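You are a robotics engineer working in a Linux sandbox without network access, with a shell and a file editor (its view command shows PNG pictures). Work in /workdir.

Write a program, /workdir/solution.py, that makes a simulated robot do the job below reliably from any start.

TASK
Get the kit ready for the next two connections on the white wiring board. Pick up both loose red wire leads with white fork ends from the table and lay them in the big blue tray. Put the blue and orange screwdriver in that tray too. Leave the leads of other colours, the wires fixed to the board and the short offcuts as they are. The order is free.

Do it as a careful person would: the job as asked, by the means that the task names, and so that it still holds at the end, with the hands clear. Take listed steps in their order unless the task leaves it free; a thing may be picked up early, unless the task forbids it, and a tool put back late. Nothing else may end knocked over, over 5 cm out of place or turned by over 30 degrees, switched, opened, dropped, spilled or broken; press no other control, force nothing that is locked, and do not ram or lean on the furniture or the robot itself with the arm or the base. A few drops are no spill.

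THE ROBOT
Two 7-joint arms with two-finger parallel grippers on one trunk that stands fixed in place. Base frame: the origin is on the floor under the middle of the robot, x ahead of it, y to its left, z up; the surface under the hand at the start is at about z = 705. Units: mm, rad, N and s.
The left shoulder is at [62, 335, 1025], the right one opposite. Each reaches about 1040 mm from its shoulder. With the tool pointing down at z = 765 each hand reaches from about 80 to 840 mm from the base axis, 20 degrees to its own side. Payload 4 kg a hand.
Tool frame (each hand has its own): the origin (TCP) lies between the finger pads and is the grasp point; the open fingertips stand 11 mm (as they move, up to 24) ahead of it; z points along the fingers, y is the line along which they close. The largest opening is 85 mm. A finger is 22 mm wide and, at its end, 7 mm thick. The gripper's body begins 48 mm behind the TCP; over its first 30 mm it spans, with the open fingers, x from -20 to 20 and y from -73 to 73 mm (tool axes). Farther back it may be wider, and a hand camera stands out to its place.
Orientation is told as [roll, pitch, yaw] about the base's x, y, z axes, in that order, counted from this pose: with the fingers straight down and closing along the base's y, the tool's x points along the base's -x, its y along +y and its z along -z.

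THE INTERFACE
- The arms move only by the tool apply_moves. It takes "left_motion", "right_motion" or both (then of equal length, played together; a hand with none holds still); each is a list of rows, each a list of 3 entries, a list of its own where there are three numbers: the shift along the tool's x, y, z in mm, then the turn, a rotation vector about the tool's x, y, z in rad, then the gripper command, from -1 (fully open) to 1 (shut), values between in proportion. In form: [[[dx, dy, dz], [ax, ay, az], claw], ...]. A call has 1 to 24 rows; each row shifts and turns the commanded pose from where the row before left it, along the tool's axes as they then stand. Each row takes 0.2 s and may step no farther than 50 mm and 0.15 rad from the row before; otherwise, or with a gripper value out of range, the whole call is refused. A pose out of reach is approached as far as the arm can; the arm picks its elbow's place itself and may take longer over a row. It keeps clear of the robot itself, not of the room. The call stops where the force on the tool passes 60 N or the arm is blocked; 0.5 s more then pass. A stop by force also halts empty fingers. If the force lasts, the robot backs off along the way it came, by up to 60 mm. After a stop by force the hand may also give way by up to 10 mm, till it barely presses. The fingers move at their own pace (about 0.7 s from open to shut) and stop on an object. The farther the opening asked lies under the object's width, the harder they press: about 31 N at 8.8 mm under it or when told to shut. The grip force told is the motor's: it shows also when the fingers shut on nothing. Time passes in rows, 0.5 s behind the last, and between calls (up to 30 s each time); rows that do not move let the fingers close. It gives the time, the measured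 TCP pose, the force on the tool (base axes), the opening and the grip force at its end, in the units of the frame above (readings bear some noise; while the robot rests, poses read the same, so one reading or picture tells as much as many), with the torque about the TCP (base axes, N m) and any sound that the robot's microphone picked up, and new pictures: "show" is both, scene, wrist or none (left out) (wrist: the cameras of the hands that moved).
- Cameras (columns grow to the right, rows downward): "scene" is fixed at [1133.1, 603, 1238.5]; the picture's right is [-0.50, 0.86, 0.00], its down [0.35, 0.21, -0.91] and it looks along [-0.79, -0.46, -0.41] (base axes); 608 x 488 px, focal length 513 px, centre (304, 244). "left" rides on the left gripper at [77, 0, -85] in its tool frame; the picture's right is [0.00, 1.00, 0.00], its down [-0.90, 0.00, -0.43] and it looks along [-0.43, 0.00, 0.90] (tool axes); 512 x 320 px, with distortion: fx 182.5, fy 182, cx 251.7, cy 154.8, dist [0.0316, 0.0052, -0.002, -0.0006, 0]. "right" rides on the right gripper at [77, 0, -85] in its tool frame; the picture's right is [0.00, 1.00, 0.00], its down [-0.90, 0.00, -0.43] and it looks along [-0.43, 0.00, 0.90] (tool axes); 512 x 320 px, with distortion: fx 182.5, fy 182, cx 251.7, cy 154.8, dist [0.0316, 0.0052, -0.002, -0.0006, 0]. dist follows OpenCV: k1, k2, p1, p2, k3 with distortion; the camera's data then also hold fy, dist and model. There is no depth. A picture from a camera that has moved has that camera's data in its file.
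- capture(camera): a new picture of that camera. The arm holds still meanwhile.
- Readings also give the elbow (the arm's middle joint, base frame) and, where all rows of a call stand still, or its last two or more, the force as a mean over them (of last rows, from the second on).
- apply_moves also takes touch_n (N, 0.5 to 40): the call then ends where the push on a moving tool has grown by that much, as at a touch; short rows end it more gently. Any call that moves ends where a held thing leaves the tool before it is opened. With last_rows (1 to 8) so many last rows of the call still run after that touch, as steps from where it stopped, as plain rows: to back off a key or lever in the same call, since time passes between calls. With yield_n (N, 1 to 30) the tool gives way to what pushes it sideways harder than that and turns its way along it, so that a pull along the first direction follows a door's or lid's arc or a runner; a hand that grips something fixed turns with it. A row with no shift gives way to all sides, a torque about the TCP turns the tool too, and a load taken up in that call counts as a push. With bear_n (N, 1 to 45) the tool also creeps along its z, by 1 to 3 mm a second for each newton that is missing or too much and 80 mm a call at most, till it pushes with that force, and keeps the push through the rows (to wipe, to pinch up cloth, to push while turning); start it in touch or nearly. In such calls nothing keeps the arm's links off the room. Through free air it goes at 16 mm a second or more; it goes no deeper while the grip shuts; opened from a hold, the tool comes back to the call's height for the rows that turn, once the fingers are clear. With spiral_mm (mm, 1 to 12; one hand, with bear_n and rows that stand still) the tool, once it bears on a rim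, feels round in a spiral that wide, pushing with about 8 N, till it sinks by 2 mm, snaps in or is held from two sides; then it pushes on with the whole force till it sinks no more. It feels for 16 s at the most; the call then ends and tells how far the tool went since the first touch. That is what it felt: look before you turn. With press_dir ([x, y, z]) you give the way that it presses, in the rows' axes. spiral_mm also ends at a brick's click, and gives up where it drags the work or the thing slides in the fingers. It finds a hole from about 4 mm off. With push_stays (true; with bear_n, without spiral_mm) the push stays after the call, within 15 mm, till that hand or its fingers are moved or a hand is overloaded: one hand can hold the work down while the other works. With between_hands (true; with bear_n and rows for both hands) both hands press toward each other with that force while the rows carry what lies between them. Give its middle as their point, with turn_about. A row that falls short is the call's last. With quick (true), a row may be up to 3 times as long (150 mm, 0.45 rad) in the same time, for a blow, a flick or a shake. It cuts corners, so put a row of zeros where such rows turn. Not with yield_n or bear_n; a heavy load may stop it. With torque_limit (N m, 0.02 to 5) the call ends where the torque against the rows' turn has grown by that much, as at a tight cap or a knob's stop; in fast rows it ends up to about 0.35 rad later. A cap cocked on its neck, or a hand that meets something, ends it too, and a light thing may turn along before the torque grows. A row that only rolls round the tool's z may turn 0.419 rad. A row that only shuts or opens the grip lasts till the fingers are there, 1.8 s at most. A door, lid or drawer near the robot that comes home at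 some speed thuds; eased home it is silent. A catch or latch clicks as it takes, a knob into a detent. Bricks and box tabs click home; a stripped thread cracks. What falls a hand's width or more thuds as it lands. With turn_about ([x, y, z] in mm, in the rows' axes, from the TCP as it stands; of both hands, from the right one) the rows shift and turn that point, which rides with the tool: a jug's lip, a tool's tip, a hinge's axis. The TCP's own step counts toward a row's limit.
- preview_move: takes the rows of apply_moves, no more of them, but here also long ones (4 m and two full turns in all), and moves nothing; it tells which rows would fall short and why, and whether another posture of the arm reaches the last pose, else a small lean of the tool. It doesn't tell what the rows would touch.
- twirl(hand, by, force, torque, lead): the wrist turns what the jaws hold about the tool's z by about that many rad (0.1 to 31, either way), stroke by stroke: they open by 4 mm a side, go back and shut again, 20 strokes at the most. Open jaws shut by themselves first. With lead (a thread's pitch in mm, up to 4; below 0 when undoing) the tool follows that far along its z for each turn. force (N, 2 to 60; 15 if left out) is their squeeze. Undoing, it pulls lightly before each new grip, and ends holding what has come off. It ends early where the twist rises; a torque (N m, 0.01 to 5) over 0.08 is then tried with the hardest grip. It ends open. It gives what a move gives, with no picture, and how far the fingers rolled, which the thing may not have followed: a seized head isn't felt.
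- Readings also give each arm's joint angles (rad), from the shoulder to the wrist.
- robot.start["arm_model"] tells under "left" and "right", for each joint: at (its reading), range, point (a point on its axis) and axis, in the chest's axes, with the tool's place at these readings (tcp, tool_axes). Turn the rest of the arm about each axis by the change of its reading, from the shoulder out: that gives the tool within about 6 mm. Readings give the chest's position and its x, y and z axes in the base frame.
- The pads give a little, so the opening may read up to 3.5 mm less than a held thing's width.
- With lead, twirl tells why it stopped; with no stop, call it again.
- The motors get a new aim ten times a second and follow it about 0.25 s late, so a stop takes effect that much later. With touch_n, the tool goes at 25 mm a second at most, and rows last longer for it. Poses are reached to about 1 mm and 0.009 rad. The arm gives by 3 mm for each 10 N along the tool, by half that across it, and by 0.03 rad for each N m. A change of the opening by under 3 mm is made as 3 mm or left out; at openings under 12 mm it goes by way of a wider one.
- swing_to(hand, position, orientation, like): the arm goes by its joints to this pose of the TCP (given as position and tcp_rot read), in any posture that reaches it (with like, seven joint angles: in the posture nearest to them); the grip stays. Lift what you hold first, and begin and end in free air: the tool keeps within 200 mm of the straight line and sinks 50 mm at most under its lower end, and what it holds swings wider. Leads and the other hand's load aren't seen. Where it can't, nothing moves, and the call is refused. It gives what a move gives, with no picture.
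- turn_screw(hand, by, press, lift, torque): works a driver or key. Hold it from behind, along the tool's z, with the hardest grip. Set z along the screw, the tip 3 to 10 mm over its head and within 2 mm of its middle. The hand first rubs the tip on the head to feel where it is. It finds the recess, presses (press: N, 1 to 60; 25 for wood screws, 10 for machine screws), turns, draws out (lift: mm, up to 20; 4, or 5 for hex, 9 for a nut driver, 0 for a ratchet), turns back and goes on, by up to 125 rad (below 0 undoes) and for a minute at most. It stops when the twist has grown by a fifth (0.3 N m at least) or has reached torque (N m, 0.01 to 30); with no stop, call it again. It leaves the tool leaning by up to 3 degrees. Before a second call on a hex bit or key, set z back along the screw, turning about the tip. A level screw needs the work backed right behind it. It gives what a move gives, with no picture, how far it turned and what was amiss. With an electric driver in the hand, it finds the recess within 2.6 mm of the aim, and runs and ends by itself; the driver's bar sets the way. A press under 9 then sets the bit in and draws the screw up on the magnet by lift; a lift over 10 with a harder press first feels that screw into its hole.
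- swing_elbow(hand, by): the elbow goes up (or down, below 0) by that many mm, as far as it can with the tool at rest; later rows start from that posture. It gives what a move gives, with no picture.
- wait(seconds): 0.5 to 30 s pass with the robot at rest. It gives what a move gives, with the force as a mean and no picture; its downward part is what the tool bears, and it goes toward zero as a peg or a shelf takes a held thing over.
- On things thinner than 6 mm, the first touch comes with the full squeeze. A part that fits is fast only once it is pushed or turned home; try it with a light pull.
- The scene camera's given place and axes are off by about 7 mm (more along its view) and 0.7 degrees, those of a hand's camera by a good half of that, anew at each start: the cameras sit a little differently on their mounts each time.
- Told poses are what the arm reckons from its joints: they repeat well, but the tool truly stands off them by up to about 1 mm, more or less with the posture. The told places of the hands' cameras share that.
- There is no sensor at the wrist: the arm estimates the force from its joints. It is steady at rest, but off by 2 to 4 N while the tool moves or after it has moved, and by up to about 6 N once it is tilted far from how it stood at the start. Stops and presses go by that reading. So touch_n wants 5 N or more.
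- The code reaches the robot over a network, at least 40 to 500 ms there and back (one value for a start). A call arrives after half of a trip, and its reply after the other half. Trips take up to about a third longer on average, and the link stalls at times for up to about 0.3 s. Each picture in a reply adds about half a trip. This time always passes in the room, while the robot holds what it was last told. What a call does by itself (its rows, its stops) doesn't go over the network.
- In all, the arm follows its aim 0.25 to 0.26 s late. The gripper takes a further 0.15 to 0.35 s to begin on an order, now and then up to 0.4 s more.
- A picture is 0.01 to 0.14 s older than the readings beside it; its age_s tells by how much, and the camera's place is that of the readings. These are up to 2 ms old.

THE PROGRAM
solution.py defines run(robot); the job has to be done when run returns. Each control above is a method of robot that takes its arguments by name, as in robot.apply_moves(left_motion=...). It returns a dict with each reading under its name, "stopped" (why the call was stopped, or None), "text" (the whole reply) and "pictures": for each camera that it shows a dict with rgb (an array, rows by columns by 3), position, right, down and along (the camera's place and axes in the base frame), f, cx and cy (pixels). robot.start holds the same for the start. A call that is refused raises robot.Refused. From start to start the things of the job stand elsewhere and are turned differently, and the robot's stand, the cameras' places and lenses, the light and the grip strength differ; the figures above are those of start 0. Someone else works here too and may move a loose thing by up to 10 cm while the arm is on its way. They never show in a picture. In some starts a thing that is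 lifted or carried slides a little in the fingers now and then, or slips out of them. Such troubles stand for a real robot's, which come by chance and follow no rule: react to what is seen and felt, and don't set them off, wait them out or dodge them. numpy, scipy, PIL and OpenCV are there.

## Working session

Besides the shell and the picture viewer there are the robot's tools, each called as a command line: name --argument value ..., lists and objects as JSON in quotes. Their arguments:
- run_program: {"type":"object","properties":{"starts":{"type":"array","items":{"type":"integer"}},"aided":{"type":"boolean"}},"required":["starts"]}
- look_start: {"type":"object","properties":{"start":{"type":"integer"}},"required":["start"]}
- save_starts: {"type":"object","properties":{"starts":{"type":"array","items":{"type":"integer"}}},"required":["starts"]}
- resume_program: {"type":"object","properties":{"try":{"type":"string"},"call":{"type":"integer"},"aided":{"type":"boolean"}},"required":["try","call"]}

Start 0 reads:
time_s: 0.0
left_position: [503.3, 373.5, 1024.1]
left_tcp_rot: [0.0, 0.002, 0.0]
left_ft_force: [0.0, 0.0, 0.0]
left_wrist_torque: [0.0, 0.0, 0.0]
left_gripper_width: 85.0
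left_grasp_force: 0.0
left_joint angles: [0.314, 0.377, 0.6, 1.517, -0.215, 1.316, -2.833]
left_elbow: [212.0, 287.0, 1415.0]
right_position: [527.5, -130.7, 965.0]
right_tcp_rot: [0.0, -0.002, 0.0]
right_ft_force: [0.0, 0.0, 0.0]
right_wrist_torque: [0.0, 0.0, 0.0]
right_gripper_width: 85.0
right_grasp_force: 0.1
right_joint angles: [0.038, 0.618, -0.628, 1.386, 0.367, 1.255, 2.449]
right_elbow: [300.8, -327.0, 1370.0]
chest position: [-0.1, -0.0, 1024.8]
chest axes: [[1.0, 0.0, 0.0], [0.0, 1.0, 0.0], [0.0, 0.0, 1.0]]
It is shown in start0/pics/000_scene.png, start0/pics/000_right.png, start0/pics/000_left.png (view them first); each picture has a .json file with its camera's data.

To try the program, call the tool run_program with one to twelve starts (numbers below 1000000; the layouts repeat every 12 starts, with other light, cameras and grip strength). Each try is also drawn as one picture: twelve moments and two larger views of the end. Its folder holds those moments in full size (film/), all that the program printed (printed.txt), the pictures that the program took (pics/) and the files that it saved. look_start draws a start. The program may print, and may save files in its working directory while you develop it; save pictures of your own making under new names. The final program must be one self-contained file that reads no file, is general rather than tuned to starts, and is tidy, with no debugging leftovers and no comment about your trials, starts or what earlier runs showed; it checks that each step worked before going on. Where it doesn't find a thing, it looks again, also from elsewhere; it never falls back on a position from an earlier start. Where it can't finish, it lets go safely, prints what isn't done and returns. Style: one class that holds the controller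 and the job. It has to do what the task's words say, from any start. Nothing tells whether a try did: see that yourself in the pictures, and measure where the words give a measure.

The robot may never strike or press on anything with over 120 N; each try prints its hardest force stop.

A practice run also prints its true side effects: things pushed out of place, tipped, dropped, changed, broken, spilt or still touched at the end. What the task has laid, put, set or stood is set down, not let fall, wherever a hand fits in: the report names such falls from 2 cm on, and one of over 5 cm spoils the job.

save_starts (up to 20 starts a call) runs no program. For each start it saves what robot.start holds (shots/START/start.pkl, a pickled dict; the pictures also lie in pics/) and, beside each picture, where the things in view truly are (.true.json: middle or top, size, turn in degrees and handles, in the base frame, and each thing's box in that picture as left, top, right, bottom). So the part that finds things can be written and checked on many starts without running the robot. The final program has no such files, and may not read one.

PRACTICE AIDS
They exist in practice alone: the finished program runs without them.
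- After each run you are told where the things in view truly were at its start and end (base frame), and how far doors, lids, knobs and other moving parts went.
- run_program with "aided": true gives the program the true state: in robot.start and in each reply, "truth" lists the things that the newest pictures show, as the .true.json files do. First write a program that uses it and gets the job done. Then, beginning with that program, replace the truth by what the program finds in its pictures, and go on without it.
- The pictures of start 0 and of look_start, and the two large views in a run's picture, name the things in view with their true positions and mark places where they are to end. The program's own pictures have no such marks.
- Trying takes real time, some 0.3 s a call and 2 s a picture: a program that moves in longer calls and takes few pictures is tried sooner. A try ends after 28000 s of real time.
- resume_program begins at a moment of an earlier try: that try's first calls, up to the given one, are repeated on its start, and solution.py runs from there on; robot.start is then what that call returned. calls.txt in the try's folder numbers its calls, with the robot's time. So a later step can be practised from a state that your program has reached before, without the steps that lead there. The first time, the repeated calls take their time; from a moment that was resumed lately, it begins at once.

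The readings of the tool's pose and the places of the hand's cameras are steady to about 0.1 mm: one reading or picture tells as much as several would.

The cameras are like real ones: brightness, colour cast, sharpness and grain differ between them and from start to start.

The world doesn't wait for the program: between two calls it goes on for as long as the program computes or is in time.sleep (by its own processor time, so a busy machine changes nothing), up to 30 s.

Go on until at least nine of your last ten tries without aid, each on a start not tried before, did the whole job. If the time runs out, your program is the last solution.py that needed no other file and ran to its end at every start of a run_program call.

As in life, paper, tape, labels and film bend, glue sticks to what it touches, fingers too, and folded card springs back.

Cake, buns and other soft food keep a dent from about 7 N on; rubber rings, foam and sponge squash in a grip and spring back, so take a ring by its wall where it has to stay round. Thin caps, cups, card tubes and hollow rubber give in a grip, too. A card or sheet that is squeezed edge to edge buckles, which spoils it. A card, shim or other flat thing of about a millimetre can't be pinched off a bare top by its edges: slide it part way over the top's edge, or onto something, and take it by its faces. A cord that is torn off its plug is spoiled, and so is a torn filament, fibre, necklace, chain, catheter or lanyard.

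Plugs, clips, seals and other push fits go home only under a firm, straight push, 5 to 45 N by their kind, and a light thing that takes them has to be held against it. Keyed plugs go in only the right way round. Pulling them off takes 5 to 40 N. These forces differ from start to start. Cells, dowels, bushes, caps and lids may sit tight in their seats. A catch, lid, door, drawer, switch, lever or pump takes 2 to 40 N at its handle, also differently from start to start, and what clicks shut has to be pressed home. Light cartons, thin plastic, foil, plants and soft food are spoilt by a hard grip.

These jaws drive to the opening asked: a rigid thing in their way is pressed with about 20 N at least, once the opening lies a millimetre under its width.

```bash
cd /workdir; ls -laR . | head -50; cat start0/pics/*.json; nproc; python3 -c "import cv2,scipy,numpy,sys;print(cv2.__version__,scipy.__version__,numpy.__version__,sys.version)"; pip list 2>/dev/null
```

```text
.:
total 16
drwxr-xr-x  4 agent agent 4096 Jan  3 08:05 .
drwxr-xr-x 22 root  root  4096 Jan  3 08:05 ..
drwxr-xr-x  2 agent agent 4096 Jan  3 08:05 pics
drwxr-xr-x  3 agent agent 4096 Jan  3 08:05 start0

./pics:
total 8
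drwxr-xr-x 2 agent agent 4096 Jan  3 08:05 .
drwxr-xr-x 4 agent agent 4096 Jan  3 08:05 ..

./start0:
total 12
drwxr-xr-x 3 agent agent 4096 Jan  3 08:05 .
drwxr-xr-x 4 agent agent 4096 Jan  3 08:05 ..
drwxr-xr-x 2 agent agent 4096 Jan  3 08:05 pics

./start0/pics:
total 1020
drwxr-xr-x 2 agent agent   4096 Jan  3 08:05 .
drwxr-xr-x 3 agent agent   4096 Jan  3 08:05 ..
-rw-r--r-- 1 agent agent    272 Jan  1  1970 000_left.json
-rw-r--r-- 1 agent agent 245049 Jan  1  1970 000_left.png
-rw-r--r-- 1 agent agent    271 Jan  1  1970 000_right.json
-rw-r--r-- 1 agent agent 246647 Jan  1  1970 000_right.png
-rw-r--r-- 1 agent agent    196 Jan  1  1970 000_scene.json
-rw-r--r-- 1 agent agent 524585 Jan  1  1970 000_scene.png
{"position": [425.8, 372.8, 1110.2], "right": [-0.0004, 1.0, 0.0021], "down": [0.9046, -0.0006, 0.4262], "along": [0.4262, 0.0021, -0.9046], "f": 182.5, "cx": 251.7, "cy": 154.8, "fy": 182.0, "dist": [0.0316, 0.0052, -0.002, -0.0006, 0], "model": "radial", "age_s": 0.103}{"position": [450.2, -130.0, 1048.7], "right": [0.0003, 1.0, 0.0021], "down": [0.9036, -0.0012, 0.4284], "along": [0.4284, 0.0019, -0.9036], "f": 182.5, "cx": 251.7, "cy": 154.8, "fy": 182.0, "dist": [0.0316, 0.0052, -0.002, -0.0006, 0], "model": "radial", "age_s": 0.11}{"position": [1133.1, 603.0, 1238.5], "right": [-0.5034, 0.864, 0.0], "down": [0.3532, 0.2058, -0.9127], "along": [-0.7886, -0.4595, -0.4087], "f": 512.7, "cx": 304.0, "cy": 244.0, "age_s": 0.111}2
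4.12.0 1.16.1 2.3.5 3.13.15 (main, Aug  5 2026, 12:25:43) [GCC 15.3.0]
```

View /workdir/start0/pics/000_scene.png

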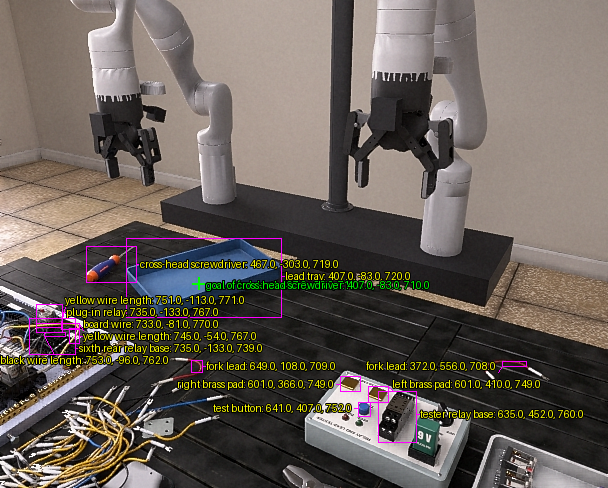

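View /workdir/start0/pics/000_right.png

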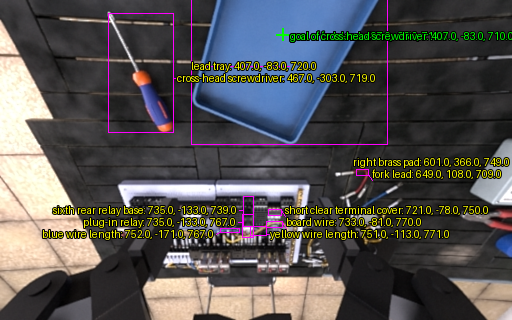

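View /workdir/start0/pics/000_left.png

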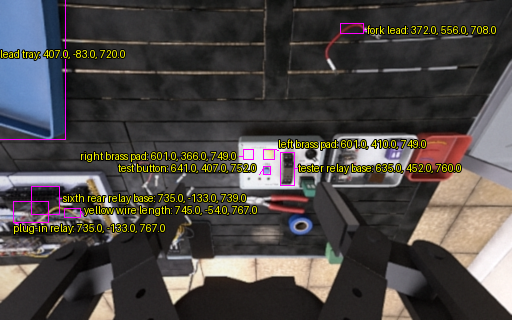

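save_starts --starts '[0,1,2,3,4,5,6,7,8,9,10,11,12,13,14,15,16,17,18,19]'

```text
shots/0: start.pkl, pics/000_scene.true.json, pics/000_right.true.json, pics/000_left.true.json
shots/1: start.pkl, pics/000_scene.true.json, pics/000_right.true.json, pics/000_left.true.json
shots/2: start.pkl, pics/000_scene.true.json, pics/000_right.true.json, pics/000_left.true.json
shots/3: start.pkl, pics/000_scene.true.json, pics/000_right.true.json, pics/000_left.true.json
shots/4: start.pkl, pics/000_scene.true.json, pics/000_right.true.json, pics/000_left.true.json
shots/5: start.pkl, pics/000_scene.true.json, pics/000_right.true.json, pics/000_left.true.json
shots/6: start.pkl, pics/000_scene.true.json, pics/000_right.true.json, pics/000_left.true.json
shots/7: start.pkl, pics/000_scene.true.json, pics/000_right.true.json, pics/000_left.true.json
shots/8: start.pkl, pics/000_scene.true.json, pics/000_right.true.json, pics/000_left.true.json
shots/9: start.pkl, pics/000_scene.true.json, pics/000_right.true.json, pics/000_left.true.json
shots/10: start.pkl, pics/000_scene.true.json, pics/000_right.true.json, pics/000_left.true.json
shots/11: start.pkl, pics/000_scene.true.json, pics/000_right.true.json, pics/000_left.true.json
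shots/12: start.pkl, pics/000_scene.true.json, pics/000_right.true.json, pics/000_left.true.json
shots/13: start.pkl, pics/000_scene.true.json, pics/000_right.true.json, pics/000_left.true.json
shots/14: start.pkl, pics/000_scene.true.json, pics/000_right.true.json, pics/000_left.true.json
shots/15: start.pkl, pics/000_scene.true.json, pics/000_right.true.json, pics/000_left.true.json
shots/16: start.pkl, pics/000_scene.true.json, pics/000_right.true.json, pics/000_left.true.json
shots/17: start.pkl, pics/000_scene.true.json, pics/000_right.true.json, pics/000_left.true.json
shots/18: start.pkl, pics/000_scene.true.json, pics/000_right.true.json, pics/000_left.true.json
shots/19: start.pkl, pics/000_scene.true.json, pics/000_right.true.json, pics/000_left.true.json
```

```bash
cd /workdir; ls -R shots/0; for c in scene right left; do cat shots/0/pics/000_$c.true.json; echo; done; python3 -c "
import pickle
d=pickle.load(open('shots/0/start.pkl','rb'))
for k,v in d.items():
    if k=='pictures':
        for c,p in v.items(): print(c,{a:(b if a!='rgb' else b.shape) for a,b in p.items()})
    else: print(repr(k),repr(v))
"
```

```text
shots/0:
pics
start.pkl

shots/0/pics:
000_left.json
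000_left.png
000_left.true.json
000_right.json
000_right.png
000_right.true.json
000_scene.json
000_scene.png
000_scene.true.json
{"time_s": 0.0, "things": [{"name": "fork lead", "centre": [649.0, 108.0, 709.0], "size": [24.0, 24.0, 12.0], "yaw": 110.0, "tilt": 11, "foot_top_z": [701.0, 717.0], "box": [191, 360, 202, 372]}, {"name": "lead tray", "centre": [407.0, -83.0, 720.0], "size": [280.0, 190.0, 30.0], "yaw": 157.0, "tilt": 0, "foot_top_z": [705.0, 735.0], "box": [126, 238, 281, 317]}, {"name": "fork lead", "centre": [372.0, 556.0, 708.0], "size": [27.0, 34.0, 7.0], "yaw": -129.0, "tilt": 9, "foot_top_z": [701.0, 714.0], "box": [502, 361, 526, 366]}, {"name": "cross-head screwdriver", "centre": [467.0, -303.0, 719.0], "size": [175.0, 29.0, 29.0], "yaw": -165.0, "tilt": 0, "foot_top_z": [705.0, 734.0], "box": [86, 246, 136, 282]}, {"name": "plug-in relay", "centre": [735.0, -133.0, 767.0], "size": [22.0, 28.0, 42.0], "yaw": 90.0, "tilt": 0, "foot_top_z": [746.0, 788.0], "box": [36, 304, 62, 332]}, {"name": "board wire", "centre": [733.0, -81.0, 770.0], "size": [37.0, 16.0, 6.0], "yaw": 90.0, "tilt": 0, "foot_top_z": [767.0, 773.0], "box": [61, 323, 79, 329]}, {"name": "right brass pad", "centre": [601.0, 366.0, 749.0], "moves": "slides", "axis": [0.0, 1.0, 0.0], "now": 0.0, "shut_open": [0.0, 0.0], "box": [340, 376, 360, 391]}, {"name": "short clear terminal cover", "centre": [721.0, -78.0, 750.0], "size": [27.0, 15.0, 1.0], "yaw": 90.0, "tilt": 0, "foot_top_z": [750.0, 751.0]}, {"name": "left brass pad", "centre": [601.0, 410.0, 749.0], "moves": "slides", "axis": [0.0, 1.0, 0.0], "now": 0.0, "shut_open": [0.0, 0.0], "box": [368, 386, 388, 402]}, {"name": "yellow wire length", "centre": [751.0, -113.0, 771.0], "moves": "turns", "axis": [0.79, 0.62, 0.0], "pivot": [738.0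, -97.0, 771.0], "now": -0.0, "shut_open": [0.0, 110.0], "box": [36, 323, 61, 327]}, {"name": "blue wire length", "centre": [752.0, -171.0, 767.0], "moves": "turns", "axis": [-0.99, -0.17, 0.0], "pivot": [751.0, -191.0, 769.0], "now": -0.0, "shut_open": [0.0, 110.0]}, {"name": "yellow wire length", "centre": [745.0, -54.0, 767.0], "moves": "turns", "axis": [0.82, -0.57, 0.0], "pivot": [730.0, -64.0, 769.0], "now": 0.0, "shut_open": [0.0, 110.0], "box": [69, 328, 79, 343]}, {"name": "black wire length", "centre": [753.0, -96.0, 762.0], "moves": "turns", "axis": [0.96, 0.3, 0.0], "pivot": [743.0, -82.0, 762.0], "now": -0.0, "shut_open": [0.0, 110.0], "box": [44, 332, 65, 336]}, {"name": "tester relay base", "centre": [635.0, 452.0, 760.0], "moves": "slides", "axis": [0.0, 1.0, 0.0], "now": 0.0, "shut_open": [0.0, 0.0], "box": [378, 391, 416, 442]}, {"name": "sixth rear relay base", "centre": [735.0, -133.0, 739.0], "moves": "slides", "axis": [0.0, 1.0, 0.0], "now": 0.0, "shut_open": [0.0, 0.0], "box": [29, 318, 75, 354]}, {"name": "test button", "centre": [641.0, 407.0, 752.0], "handles": [[641.0, 407.0, 757.0]], "moves": "slides", "axis": [0.0, 0.0, -1.0], "now": -0.0, "shut_open": [0.0, 3.0], "box": [358, 402, 370, 416]}]}
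{"time_s": 0.0, "things": [{"name": "fork lead", "centre": [649.0, 108.0, 709.0], "size": [24.0, 24.0, 12.0], "yaw": 110.0, "tilt": 11, "foot_top_z": [701.0, 717.0], "box": [356, 169, 368, 175]}, {"name": "lead tray", "centre": [407.0, -83.0, 720.0], "size": [280.0, 190.0, 30.0], "yaw": 157.0, "tilt": 0, "foot_top_z": [705.0, 735.0], "box": [191, -17, 387, 144]}, {"name": "fork lead", "centre": [372.0, 556.0, 708.0], "size": [27.0, 34.0, 7.0], "yaw": -129.0, "tilt": 9, "foot_top_z": [701.0, 714.0]}, {"name": "cross-head screwdriver", "centre": [467.0, -303.0, 719.0], "size": [175.0, 29.0, 29.0], "yaw": -165.0, "tilt": 0, "foot_top_z": [705.0, 734.0], "box": [108, 13, 173, 132]}, {"name": "plug-in relay", "centre": [735.0, -133.0, 767.0], "size": [22.0, 28.0, 42.0], "yaw": 90.0, "tilt": 0, "foot_top_z": [746.0, 788.0], "box": [242, 214, 253, 237]}, {"name": "board wire", "centre": [733.0, -81.0, 770.0], "size": [37.0, 16.0, 6.0], "yaw": 90.0, "tilt": 0, "foot_top_z": [767.0, 773.0], "box": [266, 221, 282, 227]}, {"name": "right brass pad", "centre": [601.0, 366.0, 749.0], "moves": "slides", "axis": [0.0, 1.0, 0.0], "now": 0.0, "shut_open": [0.0, 0.0], "box": [529, 158, 535, 168]}, {"name": "short clear terminal cover", "centre": [721.0, -78.0, 750.0], "size": [27.0, 15.0, 1.0], "yaw": 90.0, "tilt": 0, "foot_top_z": [750.0, 751.0], "box": [268, 209, 281, 215]}, {"name": "left brass pad", "centre": [601.0, 410.0, 749.0], "moves": "slides", "axis": [0.0, 1.0, 0.0], "now": 0.0, "shut_open": [0.0, 0.0]}, {"name": "yellow wire length", "centre": [751.0, -113.0, 771.0], "moves": "turns", "axis": [0.79, 0.62, 0.0], "pivot": [738.0, -97.0, 771.0], "now": -0.0, "shut_open": [0.0, 110.0], "box": [250, 226, 266, 235]}, {"name": "blue wire length", "centre": [752.0, -171.0, 767.0], "moves":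 "turns", "axis": [-0.99, -0.17, 0.0], "pivot": [751.0, -191.0, 769.0], "now": -0.0, "shut_open": [0.0, 110.0], "box": [220, 228, 239, 232]}, {"name": "yellow wire length", "centre": [745.0, -54.0, 767.0], "moves": "turns", "axis": [0.82, -0.57, 0.0], "pivot": [730.0, -64.0, 769.0], "now": 0.0, "shut_open": [0.0, 110.0]}, {"name": "black wire length", "centre": [753.0, -96.0, 762.0], "moves": "turns", "axis": [0.96, 0.3, 0.0], "pivot": [743.0, -82.0, 762.0], "now": -0.0, "shut_open": [0.0, 110.0]}, {"name": "tester relay base", "centre": [635.0, 452.0, 760.0], "moves": "slides", "axis": [0.0, 1.0, 0.0], "now": 0.0, "shut_open": [0.0, 0.0]}, {"name": "sixth rear relay base", "centre": [735.0, -133.0, 739.0], "moves": "slides", "axis": [0.0, 1.0, 0.0], "now": 0.0, "shut_open": [0.0, 0.0], "box": [243, 196, 253, 226]}, {"name": "test button", "centre": [641.0, 407.0, 752.0], "handles": [[641.0, 407.0, 757.0]], "moves": "slides", "axis": [0.0, 0.0, -1.0], "now": -0.0, "shut_open": [0.0, 3.0]}]}
{"time_s": 0.0, "things": [{"name": "fork lead", "centre": [649.0, 108.0, 709.0], "size": [24.0, 24.0, 12.0], "yaw": 110.0, "tilt": 11, "foot_top_z": [701.0, 717.0]}, {"name": "lead tray", "centre": [407.0, -83.0, 720.0], "size": [280.0, 190.0, 30.0], "yaw": 157.0, "tilt": 0, "foot_top_z": [705.0, 735.0], "box": [-46, -32, 65, 139]}, {"name": "fork lead", "centre": [372.0, 556.0, 708.0], "size": [27.0, 34.0, 7.0], "yaw": -129.0, "tilt": 9, "foot_top_z": [701.0, 714.0], "box": [340, 23, 363, 33]}, {"name": "cross-head screwdriver", "centre": [467.0, -303.0, 719.0], "size": [175.0, 29.0, 29.0], "yaw": -165.0, "tilt": 0, "foot_top_z": [705.0, 734.0]}, {"name": "plug-in relay", "centre": [735.0, -133.0, 767.0], "size": [22.0, 28.0, 42.0], "yaw": 90.0, "tilt": 0, "foot_top_z": [746.0, 788.0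], "box": [13, 201, 48, 222]}, {"name": "board wire", "centre": [733.0, -81.0, 770.0], "size": [37.0, 16.0, 6.0], "yaw": 90.0, "tilt": 0, "foot_top_z": [767.0, 773.0]}, {"name": "right brass pad", "centre": [601.0, 366.0, 749.0], "moves": "slides", "axis": [0.0, 1.0, 0.0], "now": 0.0, "shut_open": [0.0, 0.0], "box": [243, 149, 253, 159]}, {"name": "short clear terminal cover", "centre": [721.0, -78.0, 750.0], "size": [27.0, 15.0, 1.0], "yaw": 90.0, "tilt": 0, "foot_top_z": [750.0, 751.0]}, {"name": "left brass pad", "centre": [601.0, 410.0, 749.0], "moves": "slides", "axis": [0.0, 1.0, 0.0], "now": 0.0, "shut_open": [0.0, 0.0], "box": [263, 149, 274, 159]}, {"name": "yellow wire length", "centre": [751.0, -113.0, 771.0], "moves": "turns", "axis": [0.79, 0.62, 0.0], "pivot": [738.0, -97.0, 771.0], "now": -0.0, "shut_open": [0.0, 110.0]}, {"name": "blue wire length", "centre": [752.0, -171.0, 767.0], "moves": "turns", "axis": [-0.99, -0.17, 0.0], "pivot": [751.0, -191.0, 769.0], "now": -0.0, "shut_open": [0.0, 110.0]}, {"name": "yellow wire length", "centre": [745.0, -54.0, 767.0], "moves": "turns", "axis": [0.82, -0.57, 0.0], "pivot": [730.0, -64.0, 769.0], "now": 0.0, "shut_open": [0.0, 110.0], "box": [64, 208, 80, 217]}, {"name": "black wire length", "centre": [753.0, -96.0, 762.0], "moves": "turns", "axis": [0.96, 0.3, 0.0], "pivot": [743.0, -82.0, 762.0], "now": -0.0, "shut_open": [0.0, 110.0]}, {"name": "tester relay base", "centre": [635.0, 452.0, 760.0], "moves": "slides", "axis": [0.0, 1.0, 0.0], "now": 0.0, "shut_open": [0.0, 0.0], "box": [280, 152, 294, 185]}, {"name": "sixth rear relay base", "centre": [735.0, -133.0, 739.0], "moves": "slides", "axis": [0.0, 1.0, 0.0], "now": 0.0, "shut_open": [0.0, 0.0], "box": [31, 186, 59, 214]}, {"name": "test button", "centre":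 [641.0, 407.0, 752.0], "handles": [[641.0, 407.0, 757.0]], "moves": "slides", "axis": [0.0, 0.0, -1.0], "now": -0.0, "shut_open": [0.0, 3.0], "box": [263, 166, 270, 174]}]}
'stopped' None
'text' 'time_s: 0.0\nleft_position: [503.3, 373.5, 1024.1]\nleft_tcp_rot: [0.0, 0.002, 0.0]\nleft_ft_force: [0.0, 0.0, 0.0]\nleft_wrist_torque: [0.0, 0.0, 0.0]\nleft_gripper_width: 85.0\nleft_grasp_force: 0.0\nleft_joint angles: [0.314, 0.377, 0.6, 1.517, -0.215, 1.316, -2.833]\nleft_elbow: [212.0, 287.0, 1415.0]\nright_position: [527.5, -130.7, 965.0]\nright_tcp_rot: [0.0, -0.002, 0.0]\nright_ft_force: [0.0, 0.0, 0.0]\nright_wrist_torque: [0.0, 0.0, 0.0]\nright_gripper_width: 85.0\nright_grasp_force: 0.1\nright_joint angles: [0.038, 0.618, -0.628, 1.386, 0.367, 1.255, 2.449]\nright_elbow: [300.8, -327.0, 1370.0]\nchest position: [-0.1, -0.0, 1024.8]\nchest axes: [[1.0, 0.0, 0.0], [0.0, 1.0, 0.0], [0.0, 0.0, 1.0]]'
'time_s' 0.0
'left_position' [503.3, 373.5, 1024.1]
'left_tcp_rot' [0.0, 0.002, 0.0]
'left_ft_force' [0.0, 0.0, 0.0]
'left_wrist_torque' [0.0, 0.0, 0.0]
'left_gripper_width' 85.0
'left_grasp_force' 0.0
'left_joint angles' [0.314, 0.377, 0.6, 1.517, -0.215, 1.316, -2.833]
'left_elbow' [212.0, 287.0, 1415.0]
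'right_position' [527.5, -130.7, 965.0]
'right_tcp_rot' [0.0, -0.002, 0.0]
'right_ft_force' [0.0, 0.0, 0.0]
'right_wrist_torque' [0.0, 0.0, 0.0]
'right_gripper_width' 85.0
'right_grasp_force' 0.1
'right_joint angles' [0.038, 0.618, -0.628, 1.386, 0.367, 1.255, 2.449]
'right_elbow' [300.8, -327.0, 1370.0]
'chest position' [-0.1, -0.0, 1024.8]
'chest axes' [[1.0, 0.0, 0.0], [0.0, 1.0, 0.0], [0.0, 0.0, 1.0]]
scene {'position': array([1133.1,  603. , 1238.5]), 'right': array([-0.5034,  0.864 ,  0.    ]), 'down': array([ 0.3532,  0.2058, -0.9127]), 'along': array([-0.7886, -0.4595, -0.4087]), 'f': 512.7, 'cx': 304.0, 'cy': 244.0, 'age_s': 0.111, 'rgb': (488, 608, 3)}
right {'position': array([ 450.2, -130. , 1048.7]), 'right': array([3.0e-04, 1.0e+00, 2.1e-03]), 'down': array([ 0.9036, -0.0012,  0.4284]), 'along': array([ 0.4284,  0.0019, -0.9036]), 'f': 182.5, 'cx': 251.7, 'cy': 154.8, 'fy': 182.0, 'dist': array([ 0.0316,  0.0052, -0.002 , -0.0006,  0.    ]), 'model': 'radial', 'age_s': 0.11, 'rgb': (320, 512, 3)}
left {'position': array([ 425.8,  372.8, 1110.2]), 'right': array([-4.0e-04,  1.0e+00,  2.1e-03]), 'down': array([ 9.046e-01, -6.000e-04,  4.262e-01]), 'along': array([ 0.4262,  0.0021, -0.9046]), 'f': 182.5, 'cx': 251.7, 'cy': 154.8, 'fy': 182.0, 'dist': array([ 0.0316,  0.0052, -0.002 , -0.0006,  0.    ]), 'model': 'radial', 'age_s': 0.103, 'rgb': (320, 512, 3)}
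'arm_model' {'left': {'at': [0.31416, 0.37664, 0.60057, 1.51756, -0.21555, 1.31563, -2.83302], 'range': [[-3.05433, 3.05433], [-2.19911, 2.19911], [-3.05433, 3.05433], [0.03491, 2.53073], [-3.05433, 3.05433], [-2.04204, 2.04204], [-3.05433, 3.05433]], 'point': [[60.0, 330.0, -128.4], [61.7, 335.1, 0.0], [137.2, 317.3, 195.6], [212.4, 287.3, 389.9], [406.0, 342.5, 335.8], [503.7, 373.5, 308.9], [503.5, 373.4, 141.5]], 'axis': [[0.0, 0.0, -1.0], [0.309, 0.9511, 0.0], [0.3498, -0.1137, 0.9299], [-0.2448, 0.947, 0.2078], [0.9216, 0.2939, -0.2535], [-0.3035, 0.9528, 0.001], [-0.0014, 0.0006, -1.0]], 'slides': [False, False, False, False, False, False, False], 'tcp': [503.3, 373.5, -0.6], 'tool_axes': [[-1.0, 0.0002, 0.0014], [0.0002, 1.0, 0.0006], [-0.0014, 0.0006, -1.0]]}, 'right': {'at': [0.03927, 0.61802, -0.62867, 1.38527, 0.36669, 1.25419, 2.44817], 'range': [[-3.05433, 3.05433], [-2.19911, 2.19911], [-3.05433, 3.05433], [0.03491, 2.53073], [-3.05433, 3.05433], [-2.04204, 2.04204], [-3.05433, 3.05433]], 'point': [[60.0, -330.0, -128.4], [60.2, -335.4, 0.0], [182.3, -337.0, 171.5], [300.8, -327.2, 345.1], [450.0, -195.6, 282.6], [527.4, -131.2, 249.7], [527.5, -130.9, 82.3]], 'axis': [[0.0, 0.0, 1.0], [-0.0392, 0.9992, 0.0], [-0.579, -0.0227, -0.815], [-0.5106, 0.7894, 0.3407], [-0.7316, -0.6071, 0.3103], [-0.6386, 0.7695, -0.0002], [-0.0009, -0.0005, 1.0]], 'slides': [False, False, False, False, False, False, False], 'tcp': [527.6, -130.9, -59.8], 'tool_axes': [[-1.0, 0.0007, -0.0009], [0.0007, 1.0, 0.0005], [0.0009, 0.0005, -1.0]]}}
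```

```bash
cd /workdir; mkdir -p v; python3 -c "
import pickle,numpy as np,cv2
for k in range(3):
    ims=[]
    for s in range(4*k,4*k+4):
        d=pickle.load(open(f'shots/{s}/start.pkl','rb'))
        im=d['pictures']['scene']['rgb'][:,:,::-1].copy()
        im=cv2.resize(im,None,fx=1.4,fy=1.4,interpolation=cv2.INTER_CUBIC)
        cv2.putText(im,str(s),(10,30),0,1,(0,255,255),2)
        ims.append(im)
    cv2.imwrite(f'v/scene{k}.png',np.vstack([np.hstack(ims[:2]),np.hstack(ims[2:])]))
"
```

```text
(no output)
```

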